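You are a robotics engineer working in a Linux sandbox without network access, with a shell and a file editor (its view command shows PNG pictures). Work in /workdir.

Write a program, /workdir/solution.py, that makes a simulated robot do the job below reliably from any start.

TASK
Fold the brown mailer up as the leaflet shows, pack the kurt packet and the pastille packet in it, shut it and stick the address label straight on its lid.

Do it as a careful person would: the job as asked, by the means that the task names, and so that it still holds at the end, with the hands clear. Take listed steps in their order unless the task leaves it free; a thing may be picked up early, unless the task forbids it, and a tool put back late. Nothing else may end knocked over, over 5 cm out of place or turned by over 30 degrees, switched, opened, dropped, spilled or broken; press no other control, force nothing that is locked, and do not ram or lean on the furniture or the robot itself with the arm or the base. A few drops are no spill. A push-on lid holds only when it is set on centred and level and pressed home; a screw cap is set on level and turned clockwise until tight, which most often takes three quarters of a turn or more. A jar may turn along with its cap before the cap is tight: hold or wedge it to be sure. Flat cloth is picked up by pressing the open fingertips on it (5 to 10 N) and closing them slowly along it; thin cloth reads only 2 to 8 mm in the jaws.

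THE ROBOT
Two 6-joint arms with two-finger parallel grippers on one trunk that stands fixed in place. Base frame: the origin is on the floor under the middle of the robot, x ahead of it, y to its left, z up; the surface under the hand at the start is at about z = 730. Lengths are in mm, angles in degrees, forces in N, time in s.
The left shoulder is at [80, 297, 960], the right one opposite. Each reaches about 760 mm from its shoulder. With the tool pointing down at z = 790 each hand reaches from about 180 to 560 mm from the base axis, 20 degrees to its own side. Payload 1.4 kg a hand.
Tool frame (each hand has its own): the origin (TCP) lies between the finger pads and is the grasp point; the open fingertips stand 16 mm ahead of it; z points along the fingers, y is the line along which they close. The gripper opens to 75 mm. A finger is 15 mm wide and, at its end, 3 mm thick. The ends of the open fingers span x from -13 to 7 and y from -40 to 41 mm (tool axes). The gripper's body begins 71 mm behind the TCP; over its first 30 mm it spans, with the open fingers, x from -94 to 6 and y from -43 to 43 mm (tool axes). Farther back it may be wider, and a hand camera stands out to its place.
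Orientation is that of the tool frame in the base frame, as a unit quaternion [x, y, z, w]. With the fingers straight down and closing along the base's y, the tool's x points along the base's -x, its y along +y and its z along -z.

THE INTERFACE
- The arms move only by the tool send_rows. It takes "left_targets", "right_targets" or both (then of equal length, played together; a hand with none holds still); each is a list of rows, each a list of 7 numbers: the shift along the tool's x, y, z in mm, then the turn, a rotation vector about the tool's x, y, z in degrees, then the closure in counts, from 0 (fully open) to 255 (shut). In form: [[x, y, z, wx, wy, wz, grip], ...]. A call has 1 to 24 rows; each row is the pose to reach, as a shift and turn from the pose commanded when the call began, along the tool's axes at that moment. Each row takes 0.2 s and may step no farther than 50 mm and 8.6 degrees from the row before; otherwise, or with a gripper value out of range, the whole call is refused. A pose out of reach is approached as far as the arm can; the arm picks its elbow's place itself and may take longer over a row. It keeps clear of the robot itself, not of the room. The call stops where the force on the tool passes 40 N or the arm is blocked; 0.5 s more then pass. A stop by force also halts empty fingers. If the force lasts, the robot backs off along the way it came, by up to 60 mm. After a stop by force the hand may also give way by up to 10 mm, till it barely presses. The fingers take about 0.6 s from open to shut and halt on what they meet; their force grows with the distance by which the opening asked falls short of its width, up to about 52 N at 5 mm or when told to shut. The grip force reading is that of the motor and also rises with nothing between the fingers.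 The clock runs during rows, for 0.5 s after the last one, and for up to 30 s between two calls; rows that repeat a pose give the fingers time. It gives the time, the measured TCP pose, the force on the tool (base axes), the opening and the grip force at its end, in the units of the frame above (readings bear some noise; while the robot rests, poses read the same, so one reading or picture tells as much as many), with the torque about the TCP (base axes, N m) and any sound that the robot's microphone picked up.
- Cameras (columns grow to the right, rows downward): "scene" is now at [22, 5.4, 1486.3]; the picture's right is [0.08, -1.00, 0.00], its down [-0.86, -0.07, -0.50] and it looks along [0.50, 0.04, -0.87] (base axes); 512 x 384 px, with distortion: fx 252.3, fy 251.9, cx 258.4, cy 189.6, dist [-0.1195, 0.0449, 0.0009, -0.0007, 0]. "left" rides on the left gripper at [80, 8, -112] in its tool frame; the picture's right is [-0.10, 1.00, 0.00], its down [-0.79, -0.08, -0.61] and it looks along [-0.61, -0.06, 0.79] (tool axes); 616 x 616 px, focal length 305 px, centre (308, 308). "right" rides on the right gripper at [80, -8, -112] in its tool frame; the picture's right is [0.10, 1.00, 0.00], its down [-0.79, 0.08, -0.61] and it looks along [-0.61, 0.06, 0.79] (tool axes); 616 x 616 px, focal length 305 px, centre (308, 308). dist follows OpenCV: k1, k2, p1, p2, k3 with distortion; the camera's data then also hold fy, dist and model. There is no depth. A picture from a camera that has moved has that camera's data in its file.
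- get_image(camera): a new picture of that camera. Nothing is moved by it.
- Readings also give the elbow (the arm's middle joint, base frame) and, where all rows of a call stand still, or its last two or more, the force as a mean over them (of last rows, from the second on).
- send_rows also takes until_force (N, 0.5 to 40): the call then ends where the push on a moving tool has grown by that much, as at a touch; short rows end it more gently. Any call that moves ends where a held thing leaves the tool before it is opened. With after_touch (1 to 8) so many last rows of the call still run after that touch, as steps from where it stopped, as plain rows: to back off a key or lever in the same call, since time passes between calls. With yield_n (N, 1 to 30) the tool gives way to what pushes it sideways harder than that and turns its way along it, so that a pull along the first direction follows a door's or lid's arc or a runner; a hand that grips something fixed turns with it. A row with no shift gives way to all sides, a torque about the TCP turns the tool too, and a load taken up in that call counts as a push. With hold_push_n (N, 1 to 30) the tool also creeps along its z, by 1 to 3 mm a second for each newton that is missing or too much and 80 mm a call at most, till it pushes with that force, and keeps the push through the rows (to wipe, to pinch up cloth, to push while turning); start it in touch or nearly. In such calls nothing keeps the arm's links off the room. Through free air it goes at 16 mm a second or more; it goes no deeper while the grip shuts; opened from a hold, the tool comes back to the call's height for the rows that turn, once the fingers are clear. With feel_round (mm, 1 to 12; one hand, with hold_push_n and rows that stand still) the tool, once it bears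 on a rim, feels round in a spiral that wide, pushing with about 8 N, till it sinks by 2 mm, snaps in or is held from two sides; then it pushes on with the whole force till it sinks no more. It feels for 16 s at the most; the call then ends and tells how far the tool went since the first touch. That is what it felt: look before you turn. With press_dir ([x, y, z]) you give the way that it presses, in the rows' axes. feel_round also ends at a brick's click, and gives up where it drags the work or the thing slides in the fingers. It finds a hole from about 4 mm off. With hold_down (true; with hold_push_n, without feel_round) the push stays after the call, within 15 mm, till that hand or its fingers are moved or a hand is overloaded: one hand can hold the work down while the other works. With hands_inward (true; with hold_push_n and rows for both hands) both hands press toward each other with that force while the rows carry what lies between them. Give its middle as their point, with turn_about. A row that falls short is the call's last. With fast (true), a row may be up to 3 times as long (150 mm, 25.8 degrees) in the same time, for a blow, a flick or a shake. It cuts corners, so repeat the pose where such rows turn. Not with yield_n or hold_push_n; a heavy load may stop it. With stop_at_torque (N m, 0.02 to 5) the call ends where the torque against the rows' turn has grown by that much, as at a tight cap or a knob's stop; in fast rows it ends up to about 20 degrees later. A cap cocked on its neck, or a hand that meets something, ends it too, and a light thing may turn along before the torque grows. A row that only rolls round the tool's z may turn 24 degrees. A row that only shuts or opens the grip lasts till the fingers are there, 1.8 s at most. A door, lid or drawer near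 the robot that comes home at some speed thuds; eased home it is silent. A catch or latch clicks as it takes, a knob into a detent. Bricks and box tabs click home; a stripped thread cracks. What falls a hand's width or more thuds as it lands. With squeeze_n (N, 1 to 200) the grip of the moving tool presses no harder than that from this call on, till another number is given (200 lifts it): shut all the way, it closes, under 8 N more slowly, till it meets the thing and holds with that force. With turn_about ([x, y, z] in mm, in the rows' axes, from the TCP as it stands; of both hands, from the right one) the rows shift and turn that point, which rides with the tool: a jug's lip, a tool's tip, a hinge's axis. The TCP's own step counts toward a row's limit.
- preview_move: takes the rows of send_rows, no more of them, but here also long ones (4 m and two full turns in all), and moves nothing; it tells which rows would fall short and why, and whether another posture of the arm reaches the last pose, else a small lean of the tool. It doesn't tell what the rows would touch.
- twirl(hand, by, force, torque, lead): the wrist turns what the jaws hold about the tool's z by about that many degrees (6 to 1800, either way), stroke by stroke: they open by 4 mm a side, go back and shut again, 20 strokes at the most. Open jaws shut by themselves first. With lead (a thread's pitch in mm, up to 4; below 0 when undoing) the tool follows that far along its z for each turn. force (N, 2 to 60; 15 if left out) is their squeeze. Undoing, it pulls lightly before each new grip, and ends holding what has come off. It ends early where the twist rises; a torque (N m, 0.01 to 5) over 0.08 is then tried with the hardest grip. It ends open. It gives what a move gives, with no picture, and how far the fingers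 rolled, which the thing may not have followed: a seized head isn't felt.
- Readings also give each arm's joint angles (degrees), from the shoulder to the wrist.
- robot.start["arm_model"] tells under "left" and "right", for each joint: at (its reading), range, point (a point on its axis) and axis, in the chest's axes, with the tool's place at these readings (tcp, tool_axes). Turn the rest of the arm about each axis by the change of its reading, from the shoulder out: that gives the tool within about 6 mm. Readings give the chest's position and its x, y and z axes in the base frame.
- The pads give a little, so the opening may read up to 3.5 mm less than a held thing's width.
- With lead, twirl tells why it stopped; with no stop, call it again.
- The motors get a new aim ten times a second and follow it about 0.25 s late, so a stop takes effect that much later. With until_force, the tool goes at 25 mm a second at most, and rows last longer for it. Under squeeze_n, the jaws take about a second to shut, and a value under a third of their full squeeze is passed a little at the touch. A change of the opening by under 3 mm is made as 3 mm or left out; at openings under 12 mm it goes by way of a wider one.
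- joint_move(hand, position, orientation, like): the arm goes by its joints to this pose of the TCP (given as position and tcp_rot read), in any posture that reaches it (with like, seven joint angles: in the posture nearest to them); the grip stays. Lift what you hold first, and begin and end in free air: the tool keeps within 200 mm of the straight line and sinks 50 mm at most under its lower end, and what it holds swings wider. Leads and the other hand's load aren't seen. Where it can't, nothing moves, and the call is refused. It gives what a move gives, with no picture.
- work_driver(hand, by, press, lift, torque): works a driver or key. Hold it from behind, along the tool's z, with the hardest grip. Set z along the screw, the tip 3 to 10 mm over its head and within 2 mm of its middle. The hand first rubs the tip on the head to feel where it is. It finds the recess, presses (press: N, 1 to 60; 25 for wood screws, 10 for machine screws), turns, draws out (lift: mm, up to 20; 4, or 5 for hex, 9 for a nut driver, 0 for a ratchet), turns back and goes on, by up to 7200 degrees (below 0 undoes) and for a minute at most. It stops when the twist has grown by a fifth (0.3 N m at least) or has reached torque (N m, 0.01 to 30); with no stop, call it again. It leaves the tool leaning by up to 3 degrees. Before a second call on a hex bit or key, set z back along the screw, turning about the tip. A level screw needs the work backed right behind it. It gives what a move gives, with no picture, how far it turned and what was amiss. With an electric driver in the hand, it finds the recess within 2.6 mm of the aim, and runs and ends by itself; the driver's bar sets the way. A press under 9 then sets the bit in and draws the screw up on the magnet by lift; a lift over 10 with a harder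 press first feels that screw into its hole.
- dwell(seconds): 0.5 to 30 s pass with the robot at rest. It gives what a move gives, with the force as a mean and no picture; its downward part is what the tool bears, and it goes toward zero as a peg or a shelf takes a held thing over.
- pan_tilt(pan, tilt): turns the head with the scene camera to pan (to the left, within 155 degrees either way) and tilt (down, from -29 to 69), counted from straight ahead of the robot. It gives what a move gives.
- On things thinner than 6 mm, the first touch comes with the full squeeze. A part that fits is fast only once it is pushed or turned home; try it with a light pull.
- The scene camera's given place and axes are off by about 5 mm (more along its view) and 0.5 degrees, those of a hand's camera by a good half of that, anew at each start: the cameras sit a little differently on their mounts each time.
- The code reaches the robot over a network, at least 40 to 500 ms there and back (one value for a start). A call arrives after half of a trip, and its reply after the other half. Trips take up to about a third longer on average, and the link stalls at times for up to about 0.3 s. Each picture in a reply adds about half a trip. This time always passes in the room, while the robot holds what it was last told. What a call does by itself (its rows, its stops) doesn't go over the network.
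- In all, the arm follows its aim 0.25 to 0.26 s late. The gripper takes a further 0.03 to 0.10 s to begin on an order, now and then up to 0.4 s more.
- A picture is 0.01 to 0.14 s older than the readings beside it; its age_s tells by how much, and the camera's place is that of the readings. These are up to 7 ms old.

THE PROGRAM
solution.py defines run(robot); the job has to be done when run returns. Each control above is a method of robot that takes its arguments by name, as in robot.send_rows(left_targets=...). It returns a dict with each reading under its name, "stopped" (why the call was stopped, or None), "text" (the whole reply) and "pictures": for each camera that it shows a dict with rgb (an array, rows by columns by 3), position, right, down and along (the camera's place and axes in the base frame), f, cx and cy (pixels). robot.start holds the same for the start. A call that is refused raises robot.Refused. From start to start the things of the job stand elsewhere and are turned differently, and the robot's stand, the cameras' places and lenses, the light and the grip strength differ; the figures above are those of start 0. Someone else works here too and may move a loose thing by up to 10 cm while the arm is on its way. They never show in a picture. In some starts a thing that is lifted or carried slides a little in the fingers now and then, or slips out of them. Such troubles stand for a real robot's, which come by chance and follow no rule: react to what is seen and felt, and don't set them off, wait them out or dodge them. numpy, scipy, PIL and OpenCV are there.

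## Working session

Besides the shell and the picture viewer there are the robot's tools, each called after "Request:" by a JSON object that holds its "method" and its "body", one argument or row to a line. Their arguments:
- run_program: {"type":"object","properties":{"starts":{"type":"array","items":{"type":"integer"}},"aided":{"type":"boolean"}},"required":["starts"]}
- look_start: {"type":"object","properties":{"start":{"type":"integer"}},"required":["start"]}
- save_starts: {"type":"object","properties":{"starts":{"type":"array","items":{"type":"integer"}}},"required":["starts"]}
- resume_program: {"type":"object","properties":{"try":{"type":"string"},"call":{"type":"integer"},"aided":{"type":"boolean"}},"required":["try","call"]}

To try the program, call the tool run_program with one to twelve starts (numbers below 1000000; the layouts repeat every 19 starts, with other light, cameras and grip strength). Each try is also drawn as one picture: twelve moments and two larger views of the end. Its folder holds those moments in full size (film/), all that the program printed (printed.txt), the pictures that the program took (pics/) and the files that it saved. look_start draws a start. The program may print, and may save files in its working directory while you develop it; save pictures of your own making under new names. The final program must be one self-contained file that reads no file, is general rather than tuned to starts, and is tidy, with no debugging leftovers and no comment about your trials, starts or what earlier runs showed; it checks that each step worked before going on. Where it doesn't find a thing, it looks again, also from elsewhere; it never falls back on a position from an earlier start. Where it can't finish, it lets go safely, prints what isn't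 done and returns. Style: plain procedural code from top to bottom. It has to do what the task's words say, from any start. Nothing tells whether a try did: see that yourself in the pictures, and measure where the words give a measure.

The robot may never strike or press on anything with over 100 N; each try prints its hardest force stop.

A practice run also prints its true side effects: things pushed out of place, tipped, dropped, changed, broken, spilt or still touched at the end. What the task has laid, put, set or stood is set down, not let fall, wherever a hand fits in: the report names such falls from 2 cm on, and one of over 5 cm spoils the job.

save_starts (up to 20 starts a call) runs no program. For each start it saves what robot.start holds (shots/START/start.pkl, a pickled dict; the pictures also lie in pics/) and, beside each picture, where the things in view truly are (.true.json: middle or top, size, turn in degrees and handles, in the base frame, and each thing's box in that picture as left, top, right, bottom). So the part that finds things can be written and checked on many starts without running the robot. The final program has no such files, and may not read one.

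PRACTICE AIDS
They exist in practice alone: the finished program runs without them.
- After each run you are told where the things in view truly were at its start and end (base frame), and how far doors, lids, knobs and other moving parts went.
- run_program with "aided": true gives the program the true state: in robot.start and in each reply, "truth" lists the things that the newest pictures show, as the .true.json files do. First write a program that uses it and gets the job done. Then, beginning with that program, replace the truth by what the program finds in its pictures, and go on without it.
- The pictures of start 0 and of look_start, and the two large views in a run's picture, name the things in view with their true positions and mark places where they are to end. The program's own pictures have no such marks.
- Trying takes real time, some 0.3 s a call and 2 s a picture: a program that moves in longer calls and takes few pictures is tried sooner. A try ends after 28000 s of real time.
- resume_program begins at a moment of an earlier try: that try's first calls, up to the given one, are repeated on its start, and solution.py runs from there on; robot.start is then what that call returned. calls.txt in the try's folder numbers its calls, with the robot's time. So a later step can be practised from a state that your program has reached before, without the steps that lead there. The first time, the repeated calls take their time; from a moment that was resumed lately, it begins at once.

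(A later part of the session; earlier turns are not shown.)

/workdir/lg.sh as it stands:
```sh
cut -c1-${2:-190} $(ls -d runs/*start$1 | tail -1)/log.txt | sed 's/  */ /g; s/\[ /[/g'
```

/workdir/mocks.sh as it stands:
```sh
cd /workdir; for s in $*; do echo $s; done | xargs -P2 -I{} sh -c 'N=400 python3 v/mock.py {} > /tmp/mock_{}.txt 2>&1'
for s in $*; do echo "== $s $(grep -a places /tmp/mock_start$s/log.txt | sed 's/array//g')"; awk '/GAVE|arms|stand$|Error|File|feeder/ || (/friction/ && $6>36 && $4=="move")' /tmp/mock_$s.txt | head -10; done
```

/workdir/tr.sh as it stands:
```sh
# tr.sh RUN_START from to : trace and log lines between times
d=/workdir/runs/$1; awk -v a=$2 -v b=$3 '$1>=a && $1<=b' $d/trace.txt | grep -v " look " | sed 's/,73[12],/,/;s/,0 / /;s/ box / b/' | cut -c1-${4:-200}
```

```bash
cd /workdir; for s in 230 233 235 237 240 236; do echo $s $(ls runs/070_start$s/film | tr '\n' ' '); done; for a in "229 388 400" "232 370 383" "234 415 428" "241 382 395" "228 425 442"; do set -- $a; echo == $1; sh tr.sh 070_start$1 $2 $3 230; done; grep -a "left the tool" runs/070_start229/log.txt | head -2 | cut -c1-400
```

```text
230 00_0s.png 01_31s.png 02_75s.png 03_113s.png 04_137s.png 05_173s.png 06_215s.png 07_279s.png 08_320s.png 09_393s.png 10_440s.png 11_473s.png
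233 00_0s.png 01_44s.png 02_69s.png 03_96s.png 04_131s.png 05_180s.png 06_210s.png 07_271s.png 08_333s.png 09_408s.png 10_443s.png 11_477s.png
235 00_0s.png 01_26s.png 02_72s.png 03_99s.png 04_125s.png 05_170s.png 06_202s.png 07_261s.png 08_316s.png 09_388s.png 10_431s.png 11_464s.png
237 00_0s.png 01_46s.png 02_83s.png 03_113s.png 04_158s.png 05_217s.png 06_256s.png 07_318s.png 08_380s.png 09_447s.png 10_495s.png 11_532s.png
240 00_0s.png 01_28s.png 02_66s.png 03_99s.png 04_130s.png 05_174s.png 06_211s.png 07_272s.png 08_335s.png 09_399s.png 10_423s.png 11_452s.png
236 00_0s.png 01_26s.png 02_67s.png 03_115s.png 04_145s.png 05_191s.png 06_230s.png 07_302s.png 08_363s.png 09_431s.png 10_472s.png 11_492s.png
== 229
388.4 slide_by_side L -96,-15,43 o6,2,3 f3,7,8 w8 b433,102,733,-90,1 
392.3 roll_over R 248,14,51 o2,-9,-7 f2,1,2 w29 b432,102,733,-90,1 
395.6 roll_over R 83,19,68 o-6,-6,-3 f3,-1,-2 w52 L -96,-17,42 o7,0,2 f-1,5,7 w8 b432,101,733,-91,1 beR90 feR90 iR12 oR90 tR47
399.7 roll_over STOP R 99,19,36 o0,0 f0,0,0 w42 L -96,-16,41 o0,0,0 f-1,1,2 w8 b437,106,735,-87,2 iR63 oR89 tL93 tR98 wR16
== 232
370.6 slide_by_side L -98,-12,42 o3,-1,2 f3,6,7 w8 b427,44,-90,1 
374.6 roll_over R 244,17,53 o-1,-9,-5 f-1,2,2 w29 b427,45,-90,1 oR34
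378.2 roll_over R 83,22,71 o-6,-5 f2,-1,-3 w53 L -96,-14,41 o5,-3,1 f1,3,7 w8 b427,44,-90,0 beR90 feR90 iL100 iR13 oR90 tL80 tR40
382.6 roll_over STOP R 80,10,34 o0,0 f0,0,1 w43 L -97,-15,40 o0,0,0 f0,0,1 w8 b430,48,-89,0 beR89 feR89 iR54 oR87 tR83
== 234
417.0 slide_by_side L -97,-14,41 o3,0,1 f4,7,8 w8 b432,43,-90,1 
420.6 roll_over R 244,18,53 o-2,-8,-5 f0,1,4 w30 b431,43,733,-90,1 
423.6 roll_over R 83,24,73 o-7,-2,2 f4,-1,-3 w52 L -95,-14,41 o5,-2,1 f1,5,7 w8 b431,43,733,-90,1 beR90 feR90 iL102 iR13 oR90 tR42 wR-2
427.3 roll_over STOP R 98,20,40 o0,0 f-1,0,1 w44 L -96,-16,39 o0,0,0 f1,0,3 w8 b438,48,733,-87,1 iR58 oR89 tL78 tR97 wR4
== 241
382.8 slide_by_side L -97,-12,42 o8,1,2 f4,5,8 w8 b430,38,734,-91,1 
387.1 roll_over R 244,23,54 o-1,-7,-4 f0,1,3 w29 b430,38,734,-91,1 oR36
390.2 roll_over R 82,28,71 o-6,-4 f4,-1,-2 w53 L -96,-14,42 o9,0,2 f1,3,6 w8 b429,38,734,-92,1 beR90 feR90 iL90 iR13 oR90 tR44 wR-1
394.1 roll_over STOP R 97,25,38 o0,0 f0,0,1 w42 L -97,-15,41 o0,0,0 f-1,-1,2 w9 b436,43,735,-89,2 iL89 iR63 oR89 tR98 wR16
== 228
427.2 take_side L -96,-12,39 o3,0,-1 f0,-7,2 w8 b395,101,-92 iL91 tL89
429.4 slide_by_side L -94,-12,40 o1,0 f-3,-6,11 w8 b432,63,-90,0 
434.1 roll_over R 248,21,52 o1,-9,-6 f2,2,3 w29 b432,63,-90 oR49
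437.6 roll_over R 84,23,71 o-7,-6 f3,0,-3 w53 L -94,-13,40 o1,-1,0 f-6,-6,11 w8 b432,63,-90,0 beR90 iR12 oR90 tR40
441.5 roll_over STOP R 83,7,33 o0,0 f0,0,1 w44 L -96,-12,39 o0,0,0 f0,-1,1 w8 b437,65,-87,0 beR89 iR59 oR87 tL90 tR80 wR2
  TEXT 399.7 ['stopped in row 15 (right hand): the held thing left the tool; the commanded pose is now the measured one']
  TEXT 452.8 ['stopped in row 5 (left hand): the held thing left the tool; the commanded pose is now the measured one']
```

```bash
cd /workdir; for s in 228 229 232 234 241 230 233 235 236 237 240; do echo == $s; grep -a "hold_ends" runs/070_start$s/trace.txt | head -3 | sed 's/,73[12],/,/;s/,0 / /;s/ box / b/' | cut -c1-170; grep -a -m1 " held " runs/070_start$s/log.txt | sed 's/  */ /g' | cut -c1-200; done
```

```text
== 228
318.1 hold_ends R 94,57,62 o0,1 f0,-1,3 w3 L -49,-62,42 o0,8,1 f-2,-4,4 w3 b439,-38,-91,0 B40 F92 beR92 feL88 feR88
322.3 hold_ends R 93,13,36 o-3,3,3 f0,3,14 w2 b439,-38,-91 B86 beR87
323.3 hold_ends R 93,13,36 o-3,3,3 f1,3,14 w2 L -49,-62,42 o0,8,1 f-3,-5,3 w2 b439,-38,-91 
 held t325.5 l aim[-73 -59 97] off[ 6 10 8] w50 box [3 5 1] -1 B86 F92 oL37
== 229
348.7 hold_ends R 94,55,60 o2,0,-2 f2,-7,2 w2 L -51,-63,43 o2,5,1 f-2,-4,2 w2 b434,-25,-91 B40 F92 beR92 feL88 feR88 tR0
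352.9 hold_ends R 92,15,37 o-1,4,5 f0,2,14 w2 b434,-25,-92 B86 beR91
353.9 hold_ends R 93,14,37 o0,4,4 f0,3,16 w2 L -50,-64,42 o2,5,1 f-3,-5,4 w2 b434,-25,-92 beR90
 held t356.3 l aim[-73 -59 97] off[7 9 8] w50 box [4 1 1] -0 B86 F92 oL38
== 232
331.0 hold_ends R 94,52,62 o1,2 f0,-3,3 w2 L -52,-64,43 o2,7,2 f-1,-4,3 w3 b431,-34,-90,0 B40 F92 beR92 feL88 feR88
335.2 hold_ends R 93,13,38 o1,6,5 f1,3,14 w2 b430,-34,-91 B85 beR89
336.2 hold_ends R 93,13,37 o1,6,5 f2,3,14 w2 L -52,-64,43 o1,7,1 f-4,-8,3 w2 b430,-34,-91 
 held t338.2 l aim[-73 -59 97] off[7 9 7] w50 box [4 1 1] -1 B85 F92 oL38
== 234
377.5 hold_ends R 94,56,62 o2,2 f1,-1,4 w2 L -52,-61,41 o2,6,0 f-2,-6,3 w3 b434,-36,-90,0 B40 F92 beR93 feL88 feR88
381.7 hold_ends R 92,15,37 o0,6,4 f0,3,12 w2 b434,-36,-90 B85 beR91
382.7 hold_ends R 93,14,36 o0,5,4 f1,3,14 w2 L -52,-61,42 o2,6 f-2,-4,3 w2 b434,-36,-90,0 beR90
 held t384.9 l aim[-73 -59 97] off[ 5 10 7] w50 box [6 0 2] -1 B85 F92 oL39
== 241
341.8 hold_ends R 94,57,65 o1,2,3 f1,-1,4 w2 L -50,-63,43 o2,7,1 f-1,-6,4 w2 b436,-35,-91 beR92 feR88
346.0 hold_ends R 93,13,39 o1,4,6 f1,0,17 w2 b436,-36,-91 B86 beR88
347.1 hold_ends R 93,13,38 o1,4,6 f2,1,16 w2 L -51,-63,42 o1,6,1 f-2,-4,4 w2 b436,-36,-91 
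 held t349.6 l aim[-73 -59 97] off[ 6 10 9] w50 box [5 4 1] -1 B86 F92 oL39
== 230
428.2 hold_ends R 93,51,60 o-1,1,-2 f-1,3,4 w2 L -51,-63,42 o2,5,1 f-1,-4,3 w3 b430,-36,-91,1 beR93
432.6 hold_ends R 94,9,27 o0,-3,-5 f0,3,10 w2 b429,-35,-92 B92 beL88 beR88
433.8 hold_ends R 94,9,28 o0,-2,-5 f0,3,11 w2 L -51,-63,41 o0,4,-1 f-2,-4,5 w2 b429,-35,-92 
 held t436.2 l aim[-73 -59 97] off[ 4 10 6] w50 box [-1 0 1] -1 B92 F92
== 233
343.8 hold_ends R 96,57,64 o0,1,2 f1,-4,5 w2 L -50,-59,43 o2,6,1 f-2,-4,4 w3 b440,9,-90 B38 beR92
348.0 hold_ends R 95,8,31 o0,-2,-2 f0,-1,14 w3 b440,9,-91 B92 beL88 beR88
349.0 hold_ends R 95,8,31 o0,-2,-2 f0,-1,13 w2 L -50,-61,41 o1,5 f-2,-5,3 w2 b440,9,-91,0 
 held t351.1 l aim[-73 -59 97] off[4 9 6] w50 box [4 3 1] -1 B92 F92
== 235
355.7 hold_ends R 95,59,61 o2,1,-2 f2,-5,3 w2 L -51,-60,44 o2,5,2 f0,-2,3 w3 b436,-25,-90,1 B39 F92 beR93 feL88 feR88
360.0 hold_ends R 93,10,28 o0,-3,-5 f0,3,10 w3 b435,-25,-90 B92 beL88 beR88
361.1 hold_ends R 93,10,28 o0,-2,-5 f0,3,11 w3 L -52,-60,42 o1,4,1 f-1,-3,5 w2 b435,-25,-90 
 held t363.4 l aim[-73 -59 97] off[3 9 6] w50 box [-2 2 1] -0 B92 F68
== 236
420.6 hold_ends R 94,51,59 o2,1,-1 f1,-2,3 w3 L -52,-62,43 o1,4,1 f-2,-6,4 w3 b436,-30,-90 B43 F92 beR93 feL88 feR88
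424.9 hold_ends R 95,13,28 o2,-2,-5 f1,2,12 w3 b434,-30,-91 B92 beL88 beR88
426.0 hold_ends R 95,13,28 o2,-2,-5 f0,3,10 w3 L -51,-61,43 o1,4,1 f-2,-4,4 w2 b434,-30,-91 
 held t428.1 l aim[-73 -59 97] off[6 8 7] w50 box [ 5 -1 1] -2 B92 F71 oL39
== 237
391.9 hold_ends R 90,54,63 o1,0,1 f1,-2,4 w3 L -54,-62,42 o3,6,1 f-2,-4,4 w3 b436,-44,-91 B40 F92 beR97 feL88 feR88
396.2 hold_ends R 94,11,26 o5,-4,-7 f0,3,10 w3 b433,-44,-93 B92 beL88 beR88
397.2 hold_ends R 94,11,26 o5,-3,-7 f1,4,10 w3 L -52,-63,42 o2,5 f0,-1,5 w2 b433,-44,-93,0 
 held t399.5 l aim[-73 -59 97] off[5 9 6] w50 box [11 0 1] -3 B92 F69
== 240
412.0 hold_ends R 95,58,61 o1,1,-1 f0,-1,2 w2 L -51,-61,41 o2,5,-1 f-2,-3,4 w3 b441,-5,-90 B40 F92 beR92 feL88 feR88
416.4 hold_ends R 94,11,31 o1,0,-2 f2,1,13 w3 b439,-6,-90 B92 beL88 beR88
417.4 hold_ends R 94,11,30 o2,-1,-2 f2,2,12 w2 L -53,-59,41 o2,5 f-1,-4,4 w2 b439,-6,-90,0 
 held t419.9 l aim[-73 -59 97] off[ 9 10 9] w50 box [0 4 1] 0 B92 F92
```

```bash
cd /workdir; cat src/h_pack.py
```

```text
# ---------------------------------------------------------------- packing and shutting

def packet_grip(name):
    """The best grip across a packet's width, a little short of its middle, and the room that it has."""
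    packet, other = S.things[name], S.things[PACKETS[1 - PACKETS.index(name)]]
    near = np.vstack([laid(outline(S.box), place_of(S.box)), laid(np.mgrid[-25:26:25, -50:51:20].reshape(2, -1).T, np.r_[other.top[:2], other.yaw])])
    fingers = laid(np.mgrid[-45:46:90, -30:31:15].reshape(2, -1).T, np.r_[packet.top[:2], packet.yaw])
    grips = []
    for heading in packet.yaw + vec(90, -90):
        for angle in (25, 12):
            R = lean(heading, angle)
            p = touching(np.r_[packet.top[:2] + 10 * vec(cos(heading), sin(heading)), TABLE + 3], R)
            grips.append((p, R, min(15, cKDTree(near).query(fingers)[0].min() - 20, *(room('left', p + z * UP, R, 75) for z in (10, 90)))))
    return max(grips, key=lambda grip: grip[2])


def take_packet(name):
    """Grips a packet and lifts it, first sliding it to where there is room for that; False if it isn't held then."""
    size = LOOKS[name].width
    seek(name, 'left')
    for _ in range(3):
        p, R, spare = packet_grip(name)
        if spare > 0:
            break
        shove(name, parking_spot(name, laid(outline(S.box, [(x, y) for x in (-150, -200) for y in (-60, 0, 60)]), place_of(S.box)), True)[0])
    fly({'left': route('left', p + 40 * UP, R, opening=75, over=TABLE + 100)})
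    move({'left': [way(p + 15 * UP, R), way(p, R, step=8, hold=1), way(p, R, opening=0, hold=5)]}, squeeze_n=25)
    say('  grip', width('left'), p, S.last['left_gripper_force'])
    move({'left': [way(p + 10 * UP, R), way(p + 95 * UP, R, hold=1)]})
    return abs(width('left') - size) < 7


def put_packet(name, x):
    R, size = lean(S.box['yaw'] - 90, np.degrees(np.arccos(-stay('left').R[2, 2]))), LOOKS[name].width
    p = touching(at(x, -4, CARD + 3), R)
    move({'left': route('left', at(-210, -35, 100), R)[:-1] + [way(at(x, -20, 100), R, step=40), way(at(x, -9, 85), R, hold=1)]})
    move({'left': [way(at(x, -4, 60), R, step=15), way(p + 8 * UP, R, step=15), way(p, R, step=4), way(p, R, -3 * UP, hold=1)]})
    say('  at release', width('left'))
    move({'left': [way(p, R, opening=size + 8, hold=2), way(p + 30 * UP, R, step=15), way(at(x, -20, 115), R, hold=1)]}, squeeze_n=200)


def redness_inside():
    """The redness over the mailer's floor, beyond that of the table, in squares of 4 mm."""
    view, spots = take_view('scene'), np.insert(np.mgrid[-80:81:4, -35:56:4].reshape(2, -1).T, 2, 23, axis=1)
    return sample(view.red, pixels(view, camera_pose(view), on_panel('base', spots))) - table_colour(view)[0]


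def pack_both():
    """Lays the packets side by side in the mailer; the pale one and the red one must then show on its brown floor."""
    floor = np.median(redness_inside())
    for name, x, change in zip(PACKETS, (-29, 33), (-0.33, 0.45)):
        for _ in range(4):
            try:
                if take_packet(name):
                    put_packet(name, x)
                else:
                    move({'left': stay('left', opening=75, hold=2)}, squeeze_n=200)
            except Stopped:
                recover()
            fly({'left': [way(at(-200, -40, 130), stay('left').R, step=60)]})
            look()
            area = 16 * ((redness_inside() - floor) / change > 1).sum();say('  area', name, area, truth().get(name))
            if area > 2200:
                S.things[name] = SimpleNamespace(top=at(x, 6, CARD + LOOKS[name].height), yaw=S.box['yaw'])
                break
        else:
            raise GiveUp('the %s is not in the mailer' % name)


def on_flap(name, p, toward, camera, **angles):
    """A pinch at this point of a panel, with the fingers along one way in the panel and the camera to another."""
    T = frames({**S.box, **angles})[name]
    return apply(T, (*p, CARD / 2)), T[:3, :3] @ tool(toward, np.cross(toward, camera))


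def on_wing(h, wing, lid, clear=0.0, down=0.0, **more):
    s = ACROSS[h]
    p, R = on_flap(h + ' wing', (s * 127, 208), vec(-s * sin(37), -cos(37), 0), vec(s, 0, 0), lid=lid, **{h + ' wing': wing})
    return way(p - clear * R[:, 2], R, -down * UP, swing=8.3, **more)


def leave_wing(h, lid):
    last = on_wing(h, 84, lid - 8, 50)
    return [on_wing(h, 84, lid, down=2), on_wing(h, 84, lid, opening=24, hold=2), on_wing(h, 86, lid - 3, 28), last,
            way(last.p + along(60 * ACROSS[h], 0, 20), last.R)]


def fold_wings():
    """Pinches both wings of the lid, turns them in and lowers the lid till they are between the side walls."""
    start, bent = S.box['lid'], {h: min(S.box[h + ' wing'], 70) for h in SIDE}
    first = {h: on_wing(h, bent[h], start) for h in SIDE}
    fly({h: route(h, w.p + along(55 * ACROSS[h] * cos(bent[h]), -55 * sin(bent[h]), 10), w.R, opening=50) for h, w in first.items()})
    move({h: [on_wing(h, bent[h], start, hold=1), on_wing(h, bent[h], start, opening=0, hold=3)] for h in SIDE})
    for h in SIDE:
        check_grip(h, CARD)
    move({h: [on_wing(h, a, 0, down=1.5) for a in np.linspace(bent[h] + 4, 94, 14)] + [on_wing(h, 94, 0, down=2, hold=1)] for h in SIDE})
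    move({h: [on_wing(h, 94, a, down=np.interp(a, (0, 25), (2, 4))) for a in (4, 9, 14, 19, 24, 29, 34, 38, 42, 42)] for h in SIDE})
    S.box.update({'lid': 42, 'left wing': 88, 'right wing': 88})


def by_tuck(skew, tuck, lid=42, clear=0.0, force=(0, 0, 0), **more):
    """The right hand's pinch on its end of the tuck."""
    p, R = on_flap('tuck', (62, 284), vec(-sin(skew), -cos(skew), 0), vec(-1, 0, 0), lid=lid, tuck=tuck)
    return way(p - clear * R[:, 2], R, along(*force), swing=8.3, **more)


def take_tuck(skew, tuck, lid):
    first = by_tuck(skew, tuck, lid, 70)
    fly({'right': route('right', first.p, first.R, opening=70)})
    move({'right': [by_tuck(skew, tuck, lid, 30), by_tuck(skew, tuck, lid, hold=1), by_tuck(skew, tuck, lid, opening=0, hold=3)]})
    check_grip('right', CARD)


def leave_tuck(skew, tuck, lid):
    return [by_tuck(skew, tuck, lid), by_tuck(skew, tuck, lid, opening=45, hold=2), by_tuck(skew, tuck, lid, 70)]


def bend_tuck():
    """The right hand goes over from its wing to the tuck, bends it as far as the wrist goes and draws the lid down by it."""
    def farthest(skew):
        return next(a for a in range(0, 71, 2) if a == 70 or margin_of('right', by_tuck(skew, a, 38)) < 4)

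    skew = max(range(56, 79, 2), key=farthest)
    most = farthest(skew);say('  most',most,skew)
    move({'right': leave_wing('right', 42), 'left': [on_wing('left', 90, 42, down=4), on_wing('left', 87, 42, down=6)]})
    take_tuck(skew, 0, 42)
    move({'left': leave_wing('left', 42), 'right': [by_tuck(skew, 0, force=(0, 0, -1.5))]})
    ways = [by_tuck(skew, a, np.interp(a, (0, 30), (42, 38)), force=(0, min(a / 30, 0.7), -0.7)) for a in np.r_[np.linspace(4, most, 9), most, most]]
    ways += [by_tuck(skew, tuck, lid, force=(0, 0, -down))
             for tuck, lid, down in ((most - 10, 40, 1), (36, 45, 2), (29, 51, 2.5), (22, 57, 3), (17, 61, 3), (17, 61, 3), (21, 55, 1), (23, 47, 0))]
    move({'right': ways + leave_tuck(skew, 22, 43)})


def reopen():
    """Lifts a lid that has come down with its tuck outside half way again."""
    lid = S.box['lid']
    skew = max(range(56, 79, 2), key=lambda skew: margin_of('right', by_tuck(skew, 90 - lid, lid)))
    take_tuck(skew, 90 - lid, lid)
    move({'right': [by_tuck(skew, 45, 45)] + leave_tuck(skew, 50, 38)})


def upright(h, forward, aside):
    """A tool that closes from the mailer's front to its back; its top leans to the front and to its own side."""
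    return turn(along(forward, 0, 0)) @ lean(S.box['yaw'] + 90 + 90 * SIDE[h], aside)


def leaning_apart(ways_for):
    """The least turn of the hands away from each other that keeps the arms apart on their ways."""
    return next((apart for apart in range(0, 12, 2) if gap_on(ways_for(apart)) > 25), 12)


def curl_tuck():
    """The sloping back of one hand's fingers bends the tuck far under; the other hand's fingers back the lid's hinge."""
    def on_edge(tuck, push=0.0, clear=0.0):
        slope = np.interp(S.box['lid'] + tuck, (105, 130, 165), (42, 35, 10))
        R, normal = turn(along(42 - slope, 0, 0)) @ turn(along(0, 12, 0)) @ rz(S.box['yaw'] + 90) @ DOWN, along(0, cos(slope), -sin(slope))
        back = np.interp(tuck, (20, 50, 124), (20, 25, 19))
        return way(on_panel('tuck', (3, 308, 0), tuck=tuck) - clear * normal, R, push * normal, point=(-9 - 0.81 * back, 0, 16 - back))

    def behind(apart, push=0.0, clear=0.0):
        return way(at(-2 * clear, 80 + 0.7 * clear, 48 + clear), upright('left', 0, 38) @ rz(-apart), push * along(0, -1, -0.6), point=TIP)

    def bending(apart):
        steps = [(25, 1), (32, 3.5), (40, 5.2), (48, 6.5), (56, 6.8), (65, 5.8), (75, 4.8), (85, 4.2), (95, 3.9), (105, 3.8), (115, 3.9),
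                 (124, 4), (124, 4), (124, 4), (110, 2.3), (92, 1), (74, 0), (60, 0)]
        return {'right': [on_edge(*step) for step in steps], 'left': [behind(apart, 0.45 * push) for _, push in steps]}

    start, apart = min(S.box['tuck'], 25), leaning_apart(bending);say('  apart',apart)
    first, backing = on_edge(start, clear=30), behind(apart).R
    fly({'right': route('right', first.p, first.R, opening=0, point=first.point, over=TABLE + 225),
         'left': route('left', at(-120, 92, 92), backing, opening=0)})
    move({'left': [behind(apart, clear=clear) for clear in (20, 10, 4, 0)], 'right': [on_edge(start, clear=clear) for clear in (30, 30, 18, 9, 3, 0)]})
    move(bending(apart))
    move({'right': [on_edge(55, clear=12), on_edge(45, clear=35)], 'left': [behind(apart, clear=8), way(at(-40, 82, 100), backing)]})


def on_lid(lid, down=0.0, forward=0.0, clear=0.0, apart=0.0):
    """The left hand's shut fingertips on the middle of the lid."""
    T, R = frames({**S.box, 'lid': lid})['lid'], upright('left', -apart * np.interp(lid, (50, 70), (0.7, 0)), 38)
    return way(pushing(apply(T, (-8, 189, -clear)), R, T[:3, 2]), R, along(0, -forward, -down), point=TIP)


def tuck_in():
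    """One hand keeps the tuck bent under while the other lowers the lid, till the tuck is behind the front wall."""
    def on_tuck(apart, lid, tuck, push=0.0, draw=0.0, clear=0.0):
        T, R = frames({**S.box, 'lid': lid, 'tuck': tuck})['tuck'], upright('right', np.clip(lid + tuck - 100, 18 + apart, 48), 18)
        return way(pushing(apply(T, (5, 290, -clear)), R, T[:3, 2]), R, push * T[:3, 2] + draw * T[:3, 1], swing=8.3, point=TIP)

    def lowering(apart):
        steps = [(44, 62, 0, 0, 1.5, 0.5), (44, 72, 1.2, 0, 2.5, 1), (45, 84, 2.3, 0, 3.5, 1.6), (46, 96, 3.3, 0, 4.2, 2.2),
                 (47, 107, 4.2, 0, 4.6, 2.6), (49, 116, 4.8, 0.3, 5.2, 3), (52, 119, 5, 1, 5.5, 3), (56, 119, 5, 1.2, 5.5, 2.8),
                 (61, 118, 5, 1.2, 5.5, 2.6), (66, 117, 4.8, 1.2, 5.4, 2.4), *[(70, 115, 4.6, 1.2, 5.2, 2.2)] * 2, *[(71, 114, 4.6, 1, 5.5, 2.2)] * 2]
        return {'right': [on_tuck(apart, *step[:4]) for step in steps], 'left': [on_lid(step[0], *step[4:], apart=apart) for step in steps]}

    start, apart = S.box['lid'], leaning_apart(lowering);say('  apart',apart)
    first, above = on_tuck(apart, start, 58, clear=30), on_lid(start, clear=40, apart=apart)
    fly({'right': route('right', first.p, first.R, opening=0, over=first.p[2]), 'left': route('left', above.p, above.R, opening=0, over=above.p[2])})
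    move({'left': [on_lid(start, clear=clear, apart=apart) for clear in (25, 10, 3)],
          'right': [on_tuck(apart, start, 58, clear=clear) for clear in (20, 10, 3)]})
    move(lowering(apart))
    last = on_tuck(0, 69, 98)
    move({'right': [on_tuck(0, 70, 105, 2), last, way(last.p + along(0, -15, 6), last.R), way(last.p + along(30, -50, 50), last.R)],
          'left': [on_lid(*step) for step in ((72, 5.5, 1.2), (73, 5.5, 0.5), (74, 6), (75, 7))]})


def press_home():
    if not S.arm['left'].force.any():
        above = on_lid(75, clear=25)
        fly({'left': route('left', above.p, above.R, opening=0) + [on_lid(75, clear=8)]})
    move({'left': [on_lid(*step) for step in ((78, 8), (82, 9), (86, 10), (90, 11), *[(90, 13)] * 4)]})
    move({'left': unpin('left', 70)})
    fly({h: ready(h) for h in SIDE})
```

```bash
cd /workdir; sh lg.sh 229 220 | sed -n '/CHECKPOINT lockR/,/CHECKPOINT pack/p'; sh tr.sh 070_start229 438 503 170; ls runs/070_start229 runs/070_start229/film
```

```text
CHECKPOINT lockR 438.6
 {tL90, tR93, oL90, oR90, iL89, iR87, beL90, beR90}
 found kurt packet [354. 417. 751.] -113.0 0.92 [[353.0, 415.0, 740.0], -114.0]
 grip 54.8 [344.8 420.9 735. ] 21.9
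 TEXT 452.8 ['stopped in row 5 (left hand): the held thing left the tool; the commanded pose is now the measured one']
 LOOK 20 t459 share 0.88 x 469(468) y 42(42) yaw -89(-89)
 area kurt packet 2544 {'name': 'kurt packet', 'centre': [358.0, 423.0, 740.0], 'size': [55.0, 100.0, 21.0], 'yaw': -116.0, 'tilt': 0, 'foot_top_z': [730.0, 751.0]}
 found pastille packet [538. 413. 748.] -74.0 0.92 [[536.0, 410.0, 739.0], -73.0]
 grip 47.6 [528.4 410.2 735. ] 22.7
 TEXT 472.2 ['stopped in row 5 (left hand): the held thing left the tool; the commanded pose is now the measured one']
 LOOK 21 t478 share 0.88 x 469(468) y 42(42) yaw -89(-89)
 area pastille packet 224 {'name': 'pastille packet', 'centre': [534.0, 412.0, 739.0], 'size': [48.0, 105.0, 18.0], 'yaw': -70.0, 'tilt': 0, 'foot_top_z': [730.0, 748.0]}
 found pastille packet [537. 413. 748.] -70.0 0.92 [[534.0, 412.0, 739.0], -70.0]
 grip 47.6 [527.6 409.6 735. ] 22.0
 at release 47.6
 LOOK 22 t502 share 0.90 x 469(468) y 42(42) yaw -89(-89)
 area pastille packet 4320 {'name': 'pastille packet', 'centre': [466.0, 5.0, 742.0], 'size': [48.0, 105.0, 18.0], 'yaw': -90.0, 'tilt': 0, 'foot_top_z': [733.0, 751.0]}
CHECKPOINT pack 502.1
442.6 hover L -388,-97,120 o-2,-3,-1 f3,-9,-2 w74 b468,42,-89 
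446.3 take_packet L -375,-130,41 o5,-9,-4 f1,2,3 w74 b468,42,-89 
450.3 take_packet L -378,-122,3 o2,-1,-1 f1,0,5 w54 b468,42,-89 
452.8 take_packet STOP L -379,-119,103 o0,0 f0,-1,-2 w23 b468,42,-89,0 
454.6 recover L -388,-130,145 o-2,4,6 f1,1,-4 w33 R 201,-39,151 o0,0 f1,-4,-2 w34 b468,42,-89,0 
457.6 pack_both L -196,-41,131 o4,1,1 f0,-6,-1 w33 b468,42,-89 
461.8 hover L -373,73,123 o-2,0,5 f3,-17,-3 w74 b468,42,-89 
465.5 take_packet L -366,54,41 o1,-8,-4 f-2,0,2 w74 b468,42,-89 
469.9 take_packet L -368,63,5 o-1,1 f0,-1,4 w47 b468,42,-89,0 
472.2 take_packet STOP L -368,62,99 o0,0 f0,0,0 w27 b468,42,-89,0 
474.0 recover L -363,48,138 o0,2,3 f-3,8 w37 R 201,-39,151 o0,0,0 f0,2,1 w44 b468,42,-89,0 
477.1 pack_both L -196,-45,129 o3,-2,-1 f2,8,-1 w37 b468,42,-89 
481.3 hover L -371,72,121 o-2,0,3 f4,-17,-3 w74 b468,42,-89 
484.8 take_packet L -366,55,41 o0,-7,-4 f-2,1,1 w74 b468,42,-89 
489.6 take_packet L -368,62,6 o-2,1,1 f-1,-4,5 w47 b468,42,-89 
491.2 take_packet L -367,61,98 o0,-1,-2 f0,0,-5 w47 b468,42,-89 
494.9 put_packet L 37,-11,83 o4,-1,-2 f-7,-9,-1 w47 b468,42,-89 
497.3 put_packet L 35,-10,9 o2,-4,1 f1,-1,7 w47 b468,42,-89 
499.7 put_packet L 34,-20,116 o0,2,1 f-2,-1,-4 w55 b468,42,-89 
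501.1 pack_both L -204,-44,131 o-4,-1,1 f0,7,1 w55 b468,42,-89 
runs/070_start229:
calls.txt
film
film.png
lab_end.pkl
lab_laid.pkl
lab_left go.pkl
lab_over.pkl
lab_peeled.pkl
lab_pinched.pkl
log.txt
look01.jpg
look01.pkl
look02.jpg
look02.pkl
look03.jpg
look03.pkl
look04.jpg
look04.pkl
look05.jpg
look05.pkl
look06.jpg
look06.pkl
look07.jpg
look07.pkl
look08.jpg
look08.pkl
look09.jpg
look09.pkl
look10.jpg
look10.pkl
look11.jpg
look11.pkl
look12.jpg
look12.pkl
look13.jpg
look13.pkl
look14.jpg
look14.pkl
look15.jpg
look15.pkl
look16.jpg
look16.pkl
look17.jpg
look17.pkl
look18.jpg
look18.pkl
look19.jpg
look19.pkl
look20.jpg
look20.pkl
look21.jpg
look21.pkl
look22.jpg
look22.pkl
look23.jpg
look23.pkl
look24.jpg
look24.pkl
look25.jpg
look25.pkl
look26.jpg
look26.pkl
look27.jpg
look27.pkl
pics
printed.txt
solution.py
trace.txt

runs/070_start229/film:
00_0s.png
01_56s.png
02_117s.png
03_180s.png
04_254s.png
05_390s.png
06_439s.png
07_502s.png
08_548s.png
09_586s.png
10_633s.png
11_633s.png
```

```bash
cd /workdir; grep -a -h "  area" runs/0[67]*/log.txt | awk '{print $2,$4,$9,$10,$11}' | tr -d "[],'" | tr '\n' ';'; echo; cat src/e_things.py; sed -n '/^def take_view/,/^def find_edges/p' src/c_see.py; python3 mont.py v/m.png 1 1 runs/070_start229/look20.jpg runs/070_start229/look22.jpg
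```

```text
kurt 5040 473.0 63.0 743.0;pastille 5696 469.0 0.0 742.0;kurt 304 523.0 387.0 740.0;kurt 5664 452.0 61.0 743.0;pastille 32 362.0 448.0 739.0;pastille 5072 456.0 0.0 742.0;kurt 5904 457.0 56.0 743.0;pastille 5232 457.0 -4.0 742.0;kurt 5312 460.0 61.0 743.0;pastille 5424 455.0 0.0 742.0;kurt 5376 470.0 60.0 743.0;pastille 4688 474.0 1.0 742.0;kurt 2544 358.0 423.0 740.0;pastille 224 534.0 412.0 739.0;pastille 4320 466.0 5.0 742.0;kurt 8816 425.0 74.0 743.0;kurt 5760 464.0 60.0 743.0;pastille 5040 463.0 -1.0 742.0;kurt 4816 461.0 61.0 743.0;pastille 5616 465.0 -1.0 742.0;


# ---------------------------------------------------------------- the other things on the table

# Seen from above, each is made of bands (from y, to y, half the width); those of its print add up to its darkness.
LOOKS = {
    'kurt packet': SimpleNamespace(height=21, width=55, reach=60, least=0.83, tint=(-9, 0.0), blue=0.05, paper=-0.45, top=[(-48, 48, 25.5)], print=(
        (33, 41, 26, 0.25), (2, 23, 22, 0.8), (-12, -5, 20, 0.4), (-25, -18, 8.5, 0.4), (-41, -33, 26, 0.25))),
    'pastille packet': SimpleNamespace(height=18, width=48, reach=60, least=0.81, tint=(0.7, 9), blue=-9, paper=-1.5, top=[(-49, 49, 21)], print=(
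        (39.5, 46, 23, 0.3), (13, 23.5, 18, 0.7), (-3, 8, 19, 0.7), (-16, -9.5, 17, 0.45), (-28, -21, 8.5, 0.45),
        (-46, -39.5, 23, 0.3))),
    'label': SimpleNamespace(height=75, reach=102, least=0.88, tint=(-9, 0.3), blue=-9, paper=-0.45, top=[(-14, 83, 55), (-47, 0, 35)], print=(
        (-18, 95, 65, 1.6), (-18, 50, 38, -1.6), (-40, -20, 26, 0.6), (33, 43, 28, 0.3)))}
PACKETS = ('kurt packet', 'pastille packet')
CELL = 4.0
MAP_X, MAP_Y = np.arange(100, 950, CELL), np.arange(-720, 720, CELL)


def table_colour(view):
    """The bare table's redness and brightness in this picture."""
    xs, ys = np.arange(300, 620, 10.0), np.arange(-480, 540, 10.0)
    red, light = (from_above(view, image, TABLE, xs, ys) for image in (view.red, view.light))
    if np.isfinite(red).sum() < 50:
        red, light = view.red, view.light
    bare = np.nanpercentile(red, 25, method='nearest')
    return bare, np.median(light[abs(red - bare) < 0.15])


def summed(image, weight):
    return cv2.filter2D(image, -1, weight.astype(np.float32), borderType=cv2.BORDER_REPLICATE)


def mean(image, weight):
    return summed(image, weight / weight.sum())


def match_print(view, name, z, xs, ys, yaws):
    """For each spot of a map of the level z, how well the thing's print fits there at best, and at which turn."""
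    looks, cell = LOOKS[name], xs[1] - xs[0]
    red, light = (from_above(view, image - bare, z, xs, ys).astype(np.float32) for image, bare in zip((view.red, view.light), table_colour(view)))
    unseen = np.isnan(light).astype(np.float32)
    red, light = np.nan_to_num(red), cv2.GaussianBlur(np.nan_to_num(light), (0, 0), 2 / cell)
    half, scores = int(looks.reach / cell), []
    for yaw in yaws:
        x, y = np.tensordot(rz(-yaw)[:2, :2], np.mgrid[-half:half + 1, -half:half + 1] * cell, 1)

        def band(y0, y1, x1):
            return np.prod(np.clip(np.array([x1 - abs(x), y - y0, y1 - y]) / cell + 0.5, 0, 1), 0).astype(np.float32)

        ink = cv2.GaussianBlur(sum(dark * band(*edges) for *edges, dark in looks.print), (0, 0), 2.5 / cell)
        top = (sum(band(*edges) for edges in looks.top) > 0.5).astype(np.float32)
        basis = np.linalg.qr(np.column_stack([(k * top).ravel() for k in (1, x, y, ink)]))[0].T.reshape(4, *top.shape)
        basis[3] *= -np.sign((basis[3] * ink).sum())
        *shading, printed = (summed(light, k) for k in basis)
        score = printed / np.sqrt(np.maximum(summed(light ** 2, top) - np.sum(np.square(shading), 0), 0.05 ** 2 * top.sum()))
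        tint, paper = mean(red, np.maximum(ink, 0) ** 3), np.maximum(basis[3], 0)
        scores.append(score * (tint > looks.tint[0]) * (tint < looks.tint[1]) * (mean(red, paper) - tint > looks.blue)
                      * (mean(light, paper) > looks.paper) * (mean(unseen, top) < 0.08))
    return np.max(scores, 0), np.array(yaws)[np.argmax(scores, 0)]


def find_thing(view, name, floor=TABLE, near=None):
    """The middle of the thing's top and its turn; None if it isn't seen."""
    z, reach = floor + LOOKS[name].height, LOOKS[name].reach
    low, high = (vec(200, -680), vec(770, 680)) if near is None else (near[:2] - 130, near[:2] + 130)
    xs, ys = (np.arange(a - reach, b + reach, 3.0) for a, b in zip(low, high))
    scores, yaws = match_print(view, name, z, xs, ys, np.arange(-180, 180, 9.0))
    scores[(xs < 195) | (xs > 770)] = 0
    found = []
    for _ in range(6):
        i, j = np.unravel_index(scores.argmax(), scores.shape)
        if scores[i, j] < 0.45:
            break
        scores[np.hypot(xs[:, None] - xs[i], ys - ys[j]) < 14] = 0
        us, vs = (np.arange(-reach - 8, reach + 8.5) + v for v in (xs[i], ys[j]))
        close, turns = (m[reach:-reach, reach:-reach] for m in match_print(view, name, z, us, vs, yaws[i, j] + np.arange(-7, 7.1)))
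        i, j = np.unravel_index(close.argmax(), close.shape)
        found.append(SimpleNamespace(top=vec(us[i + reach], vs[j + reach], z), yaw=turns[i, j], score=close[i, j]))
    S.found = found
    return max((thing for thing in found if thing.score > LOOKS[name].least), key=lambda thing: thing.score, default=None)


def survey(view):
    """Maps how far each spot is from the feeder and the leaflet, and from anything that isn't bare table."""
    bare_red, bare_light = table_colour(view)
    red, light = (from_above(view, image, TABLE, MAP_X, MAP_Y) for image in (view.red - bare_red, view.light - bare_light))
    X, Y = np.meshgrid(MAP_X, MAP_Y, indexing='ij')
    loose = from_above(view, silhouette(view, camera_pose(view), S.box).astype(float), TABLE, MAP_X, MAP_Y) > 0
    loose = cv2.dilate(loose.astype(np.uint8), np.ones((7, 7), np.uint8)) > 0
    for name in PACKETS:
        loose |= np.hypot(X - S.things[name].top[0] - 5, Y - S.things[name].top[1] - 3) < 85

    def solid(mask, cells):
        return cv2.morphologyEx((mask & ~loose).astype(np.uint8), cv2.MORPH_OPEN, np.ones((cells, cells), np.uint8))

    not_table = solid(~((abs(red) < 0.25) & (light > -1.4)), 4)
    S.front = np.percentile([MAP_X[np.flatnonzero(column[MAP_X < 330]).max(initial=0)]
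                             for column in not_table.T[abs(MAP_Y - 130) < 330]], 70)
    drawings = solid((red > 0.2) & (X > 570) & (Y > -150) & (Y < 520), 3)
    blocked = cv2.dilate(drawings, np.ones((45, 36), np.uint8), anchor=(26, 29))  # the leaflet round its drawings
    label = S.things['label']
    x, y = np.tensordot(rz(-label.yaw)[:2, :2], [X - label.top[0], Y - label.top[1]], 1)
    blocked |= (abs(x) < 61) & (abs(y - 30) < 61) | (abs(x) < 40) & (abs(y) < 52)
    S.clear, S.bare = (cv2.distanceTransform(1 - mask, cv2.DIST_L2, 5) * CELL for mask in (blocked, blocked | not_table))


def on_map(distances, P):
    return map_coordinates(distances, [(P[..., 0] - MAP_X[0]) / CELL, (P[..., 1] - MAP_Y[0]) / CELL], order=1, mode='nearest')
def take_view(name):
    picture, q = get_picture(name), {h: true_joints(h) for h in SIDE}
    if name in SIDE:
        q[name] += plain_joints(name, given_pose(picture) @ inverse(S.mount[name])) - joints(name)
    return make_view(name, picture, q, {h: width(h) for h in SIDE})


def silhouette(view, camera, box, shrink=1):
    mask = np.zeros([n // shrink for n in view.red.shape], np.uint8)
    for T, slab in zip(frames(box).values(), SLABS):
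        uv = (pixels(view, camera, apply(T, slab)) + 0.5) / shrink - 0.5
        for face in np.rint(uv.clip(-4000, 4000) * 16).astype(np.int32):
            cv2.fillPoly(mask, [face], 1, shift=4)
    return mask


def sort_pixels(view, camera, box):
    """Marks each pixel as card (1), not card (-1) or unknown (0), by the colours round the mailer's likely place."""
    grow = 25 if view.name == 'scene' else 91
    inside = silhouette(view, camera, box)
    near = cv2.dilate(inside, np.ones((grow, grow), np.uint8)).astype(bool) & ~view.hidden
    view.kind, view.shrink = np.zeros(view.red.shape, np.float32), 1 if view.name == 'scene' else 4
    if near.any():
        near &= view.light > np.percentile(view.light[near], 90) - 1.8
    if min((near & (inside == k)).sum() for k in (0, 1)) > 200:
        low, high = np.percentile(view.red[near & (inside == 0)], 20), np.percentile(view.red[near & (inside == 1)], 65)
        for _ in range(4):
            card = view.red > (low + high) / 2
            low, high = (np.median(np.r_[view.red[near & part], low]) for part in (~card, card))
        if high - low > 0.2:
            dark = view.light < np.median(view.light[near & card]) - np.where(card, 1.6, 0.4)
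            view.kind[:] = np.where(card, 1, -1) * ~(view.hidden | dark | (view.red > high + 0.55))
    view.coarse = cv2.resize(view.kind, [n // view.shrink for n in view.kind.shape[::-1]], interpolation=cv2.INTER_AREA)


def find_edges(view, camera, box, reach):
```

View /workdir/v/m.png

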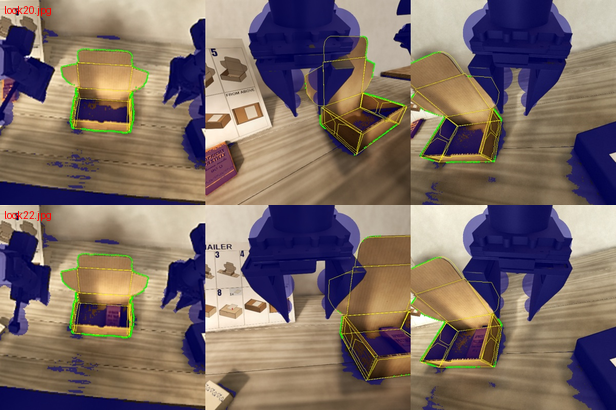

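```bash
cd /workdir; for a in "234 512 600" "241 529 590" "229 502 567" "228 530 596"; do set -- $a; echo == $1; sh tr.sh 070_start$1 $2 $3 190 | grep -v "fold_wings\|take_tuck"; done; grep -a "apart\|most" runs/070_start2{34,41,29,28}/log.txt
```

```text
== 234
526.9 bend_tuck R 152,-54,153 o-2,2,5 f-4,3,-4 w24 L -88,-10,101 o0,0,2 f2,-1,8 w2 b456,35,-90 B91 wL88 wR87
535.0 bend_tuck L -151,-49,155 o2,3,7 f4,4,-3 w24 R 61,-36,182 o-2,-1,-1 f2,-5,4 w2 b458,36,-90 lid40 tuck0
542.2 bend_tuck R 129,-65,182 o0,2 f-1,4,-5 w44 b459,36,-90,0 lid42 tuck14 wL88 wR88
548.0 curl_tuck R 0,-92,211 o-2,-1,5 f0,-1,3 w0 L -120,93,93 o-1,0,1 f-1,-15,-1 w0 b459,36,-90 F90
549.8 curl_tuck L 3,79,52 o1,0,4 f0,3,3 w0 R 2,-68,188 o-1,0,2 f6,-10,-1 w0 b459,36,-90 
556.0 curl_tuck R -5,-86,145 o-2,3,3 f6,-9 w0 L 1,70,47 o0,2,-1 f-2,-2,3 w0 b471,33,-88,0 lid43 tuck57
557.1 curl_tuck R -4,-116,179 o0,-1,-1 f-5,8 w0 L -39,76,100 o0,4,0 f0,-2,-3 w0 b470,33,-88,0 
562.1 tuck_in R 10,-68,174 o1,0,-2 f-7,8,1 w0 L -11,52,133 o2,-2,-5 f4,16,1 w0 b470,33,-88 
563.3 tuck_in L -16,26,108 o-2,-2,-4 f3,12 w0 R 10,-63,150 o0,-1,1 f-1,-1,3 w0 b470,33,-88,0 lid44
567.3 tuck_in R 7,-46,80 o4,12,13 f0,1,4 w0 L -17,-1,75 o-8,-9,-14 f3,7 w0 b473,37,-78,0 lid84 tuck56 wL89 wR89
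569.1 tuck_in R 20,-119,127 o-2,2,3 f-3,5,-2 w0 L -18,-2,72 o-10,-8,-13 f5,9,4 w0 b472,37,-78 lid86 tuck53
571.5 press_home L -17,-1,70 o-8,-4,1 f-1,3,21 w0 b472,37,-78 lid87 tuck40
573.1 press_home L -7,11,144 o2,9,5 f0,0,-2 w0 b473,37,-78 lid69 tuck43 wL88 wR88
575.9 press_home L -202,0,148 o-2,-2,-2 f2,8,-1 w0 R 197,-68,152 o3,0,2 f-1,-10,-1 w0 b473,37,-78 
583.5 recover L -203,-1,148 o-1,0,1 f2,4,-2 w19 R 163,-121,141 o-1,4,11 f3,3,-4 w74 b473,37,-78 
590.5 curl_tuck R 4,-142,120 o1,-7,-2 f0,1,3 w0 L -118,90,94 o0,1,2 f-4,-11,-1 w0 b473,37,-78 
592.5 curl_tuck L 3,78,53 o1,1,5 f-5,-9,2 w0 R 1,-110,104 o-2,2,3 f3,-10,1 w0 b473,37,-78 
597.8 curl_tuck R -8,-117,73 o-2,4,3 f3,-8,2 w0 L 5,69,46 o-3,15,-2 f-5,-3,1 w0 b494,43,-73 lid75 tuck57 wL89 wR89
599.2 curl_tuck R -11,-152,105 o0,-1 f-2,7,-2 w0 L -26,69,102 o1,2,2 f6,9,0 w0 b488,44,-71,0 tuck56
== 241
544.8 bend_tuck R 152,-50,158 o-4,4,10 f-5,3,-2 w24 L -89,-11,99 o-2,-1,-1 f3,-2,9 w2 b455,39,-90 B90 wL87 wR87
552.9 bend_tuck L -148,-48,155 o1,4,7 f4,4,-2 w24 R 65,-34,180 o-3,-1,-3 f2,-4,4 w2 b457,42,-90 lid41 tuck-1
560.0 bend_tuck R 126,-67,184 o-5,0,2 f-2,4,-4 w44 b461,39,-91 lid40 tuck17
566.7 curl_tuck R 0,-87,219 o-4,2,11 f-2,3,2 w0 L -120,95,98 o0,4,6 f0,-15,-1 w0 b461,39,-91 B91
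568.6 curl_tuck L -1,74,43 o-1,-5,-5 f1,11,-1 w0 R 3,-67,191 o-1,0,4 f9,-12,-3 w0 b461,39,-91 
570.2 curl_tuck STOP R 1,-81,149 o0,0 f-4,2,5 w0 L -1,67,42 o0,0,0 f-3,-2,0 w0 b467,36,-89,0 lid47 tuck45 wL88 wR88
572.5 recover L -5,53,132 o0,-1,2 f-2,-3,-3 w20 R -7,-84,149 o-3,13,-1 f-1,-2,3 w20 b482,48,-79 lid49 tuck42
578.8 curl_tuck R -2,-117,179 o2,-5,1 f-3,6,1 w0 L -119,94,86 o-2,0,-6 f2,12 w0 b482,48,-79,0 lid38 tuck23 wL87 wR87
580.6 curl_tuck L 2,74,53 o0,-1,5 f-1,1,4 w0 R -6,-94,161 o-3,-3,4 f7,-14,-1 w0 b483,48,-79 tuck24
585.9 curl_tuck R -12,-88,132 o-2,10,8 f4,-10,1 w0 L 2,68,44 o-2,1,-4 f-4,-4,1 w0 b492,48,-76 F91 lid30 tuck68 wL84 wR83
587.1 curl_tuck R -13,-127,160 o-1,1,-1 f-5,10,1 w0 L -36,78,105 o-1,6,5 f6,11 w0 b492,49,-76,0 tuck50
== 229
517.0 bend_tuck R 154,-49,158 o-3,4,10 f-4,4,-3 w24 L -88,-15,100 o-1,-1,1 f4,-2,7 w2 b461,43,-89 iL90 lid42 wL87 wR87
525.0 bend_tuck L -151,-51,155 o0,3,7 f4,4,-3 w24 R 63,-38,182 o-3,-3,-1 f3,-4,4 w2 b462,45,-88 lid40 tuck0
531.7 bend_tuck R 132,-74,185 o1,4,2 f-1,4,-5 w44 b473,46,-89 tuck16
538.0 curl_tuck R 0,-89,220 o-5,1,12 f-5,6,3 w0 L -119,91,93 o-1,1,1 f0,-17,-2 w0 b473,46,-89 B91 F90 lid41
539.8 curl_tuck L 3,79,55 o1,1,7 f1,10,1 w0 R 3,-68,191 o-2,-1,3 f8,-13,-3 w0 b473,46,-89 
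546.0 curl_tuck R 0,-91,150 o-3,4,4 f7,-10,-1 w0 L -2,67,52 o0,8,4 f1,6,-1 w0 b492,43,-90 lid39 tuck56
547.2 curl_tuck R 2,-115,184 o0,1 f-6,8,0 w0 L -35,73,98 o0,5,-2 f1,0,-3 w0 b486,47,-87,0 tuck55
552.2 tuck_in R 11,-61,182 o1,0,-3 f-8,9,2 w0 L -11,57,135 o2,-1,-4 f4,17,2 w0 b486,47,-87 
553.3 tuck_in L -16,28,110 o-3,-2,-4 f3,14 w0 R 12,-57,160 o2,0,2 f-1,1,4 w0 b486,47,-87,0 
557.1 tuck_in R 6,-60,70 o3,2,3 f-1,-3,5 w0 L -17,10,90 o-5,7,1 f2,8,3 w0 b493,48,-80 F91 lid66 tuck107 wL88 wR88
558.9 tuck_in R 22,-123,129 o-4,3,5 f-4,4,-2 w0 L -16,10,90 o-4,9,5 f1,8,8 w0 b493,48,-80 F89 lid67 tuck103
561.1 press_home L -16,6,66 o-5,6,-3 f1,5,18 w0 b489,49,-80 lid91 tuck89 wL89 wR89
562.7 press_home L -11,11,144 o0,12,5 f-1,-1,-3 w0 b489,49,-80 
565.5 press_home L -202,-13,148 o-1,-2,-2 f1,11 w0 R 200,-57,151 o4,1,1 f0,-13,-2 w0 b489,49,-80,0 
== 228
545.1 bend_tuck R 153,-55,155 o-2,2,7 f-5,3,-3 w24 L -90,-16,105 o-1,1,6 f1,-3,10 w2 b469,38,-89 lid43 wL87 wR87
553.2 bend_tuck L -152,-55,154 o1,2,6 f4,4,-2 w24 R 62,-39,183 o-2,0 f3,-5,5 w2 b471,40,-88,0 lid41 tuck0
560.3 bend_tuck R 132,-62,179 o0,2 f-2,5,-6 w44 b473,39,-89,0 tuck15 wL88 wR88
566.3 curl_tuck R 1,-95,211 o-3,-2,6 f-1,2,2 w0 L -121,90,96 o0,1,4 f0,-17 w0 b473,39,-89,0 B91 lid42
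568.1 curl_tuck L -1,79,57 o0,1,9 f-1,-2,2 w0 R 2,-71,187 o-2,0,3 f8,-11,-4 w0 b473,39,-89 
574.4 curl_tuck R -5,-91,146 o-4,4,4 f6,-10 w0 L 3,67,55 o0,5,7 f-3,-2,2 w0 b489,39,-86,0 lid39 tuck55 wL87 wR87
575.6 curl_tuck R -5,-119,181 o-2,1,2 f-6,8,2 w0 L -34,69,96 o0,1,-4 f1,-3,-4 w0 b487,41,-85 
580.9 tuck_in R 8,-51,185 o1,0,-2 f-7,8,2 w0 L -26,38,94 o-13,-21,-42 f2,9,3 w0 b480,40,-82 lid40
582.5 tuck_in L -14,39,104 o-5,-4,-11 f2,8,-2 w0 R 8,-45,160 o0,0 f-1,0,3 w0 b477,40,-81,0 lid42 wL88
586.3 tuck_in R 10,-52,67 o7,2 f0,-3,5 w0 L -15,19,85 o-5,8,-4 f2,9,1 w0 b487,41,-76,0 lid67 tuck116 wR88
588.1 tuck_in R 20,-114,129 o-3,4,5 f-3,5,-1 w0 L -15,20,85 o-4,11 f3,9,6 w0 b487,41,-76,0 tuck103
590.3 press_home L -14,16,67 o-4,10,-2 f0,3,16 w0 b486,42,-76 F89 lid91 tuck89 wL89 wR89
592.0 press_home L -11,18,144 o-1,13,6 f-1,0,-2 w0 b486,42,-76 
594.8 press_home L -202,1,147 o-1,-1,-3 f2,10,-1 w0 R 198,-59,151 o3,0,1 f-1,-12,-2 w0 b486,42,-76 
runs/070_start234/log.txt:  most 46 70
runs/070_start234/log.txt:  apart 0
runs/070_start234/log.txt:  apart 0
runs/070_start234/log.txt:  apart 0
runs/070_start234/log.txt:  apart 0
runs/070_start234/log.txt:  apart 0
runs/070_start241/log.txt:  most 52 70
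runs/070_start241/log.txt:  apart 10
runs/070_start241/log.txt:  apart 4
runs/070_start241/log.txt:  apart 6
runs/070_start229/log.txt:  most 52 68
runs/070_start229/log.txt:  apart 4
runs/070_start229/log.txt:  apart 2
runs/070_start228/log.txt:  most 48 76
runs/070_start228/log.txt:  apart 0
runs/070_start228/log.txt:  apart 12
```

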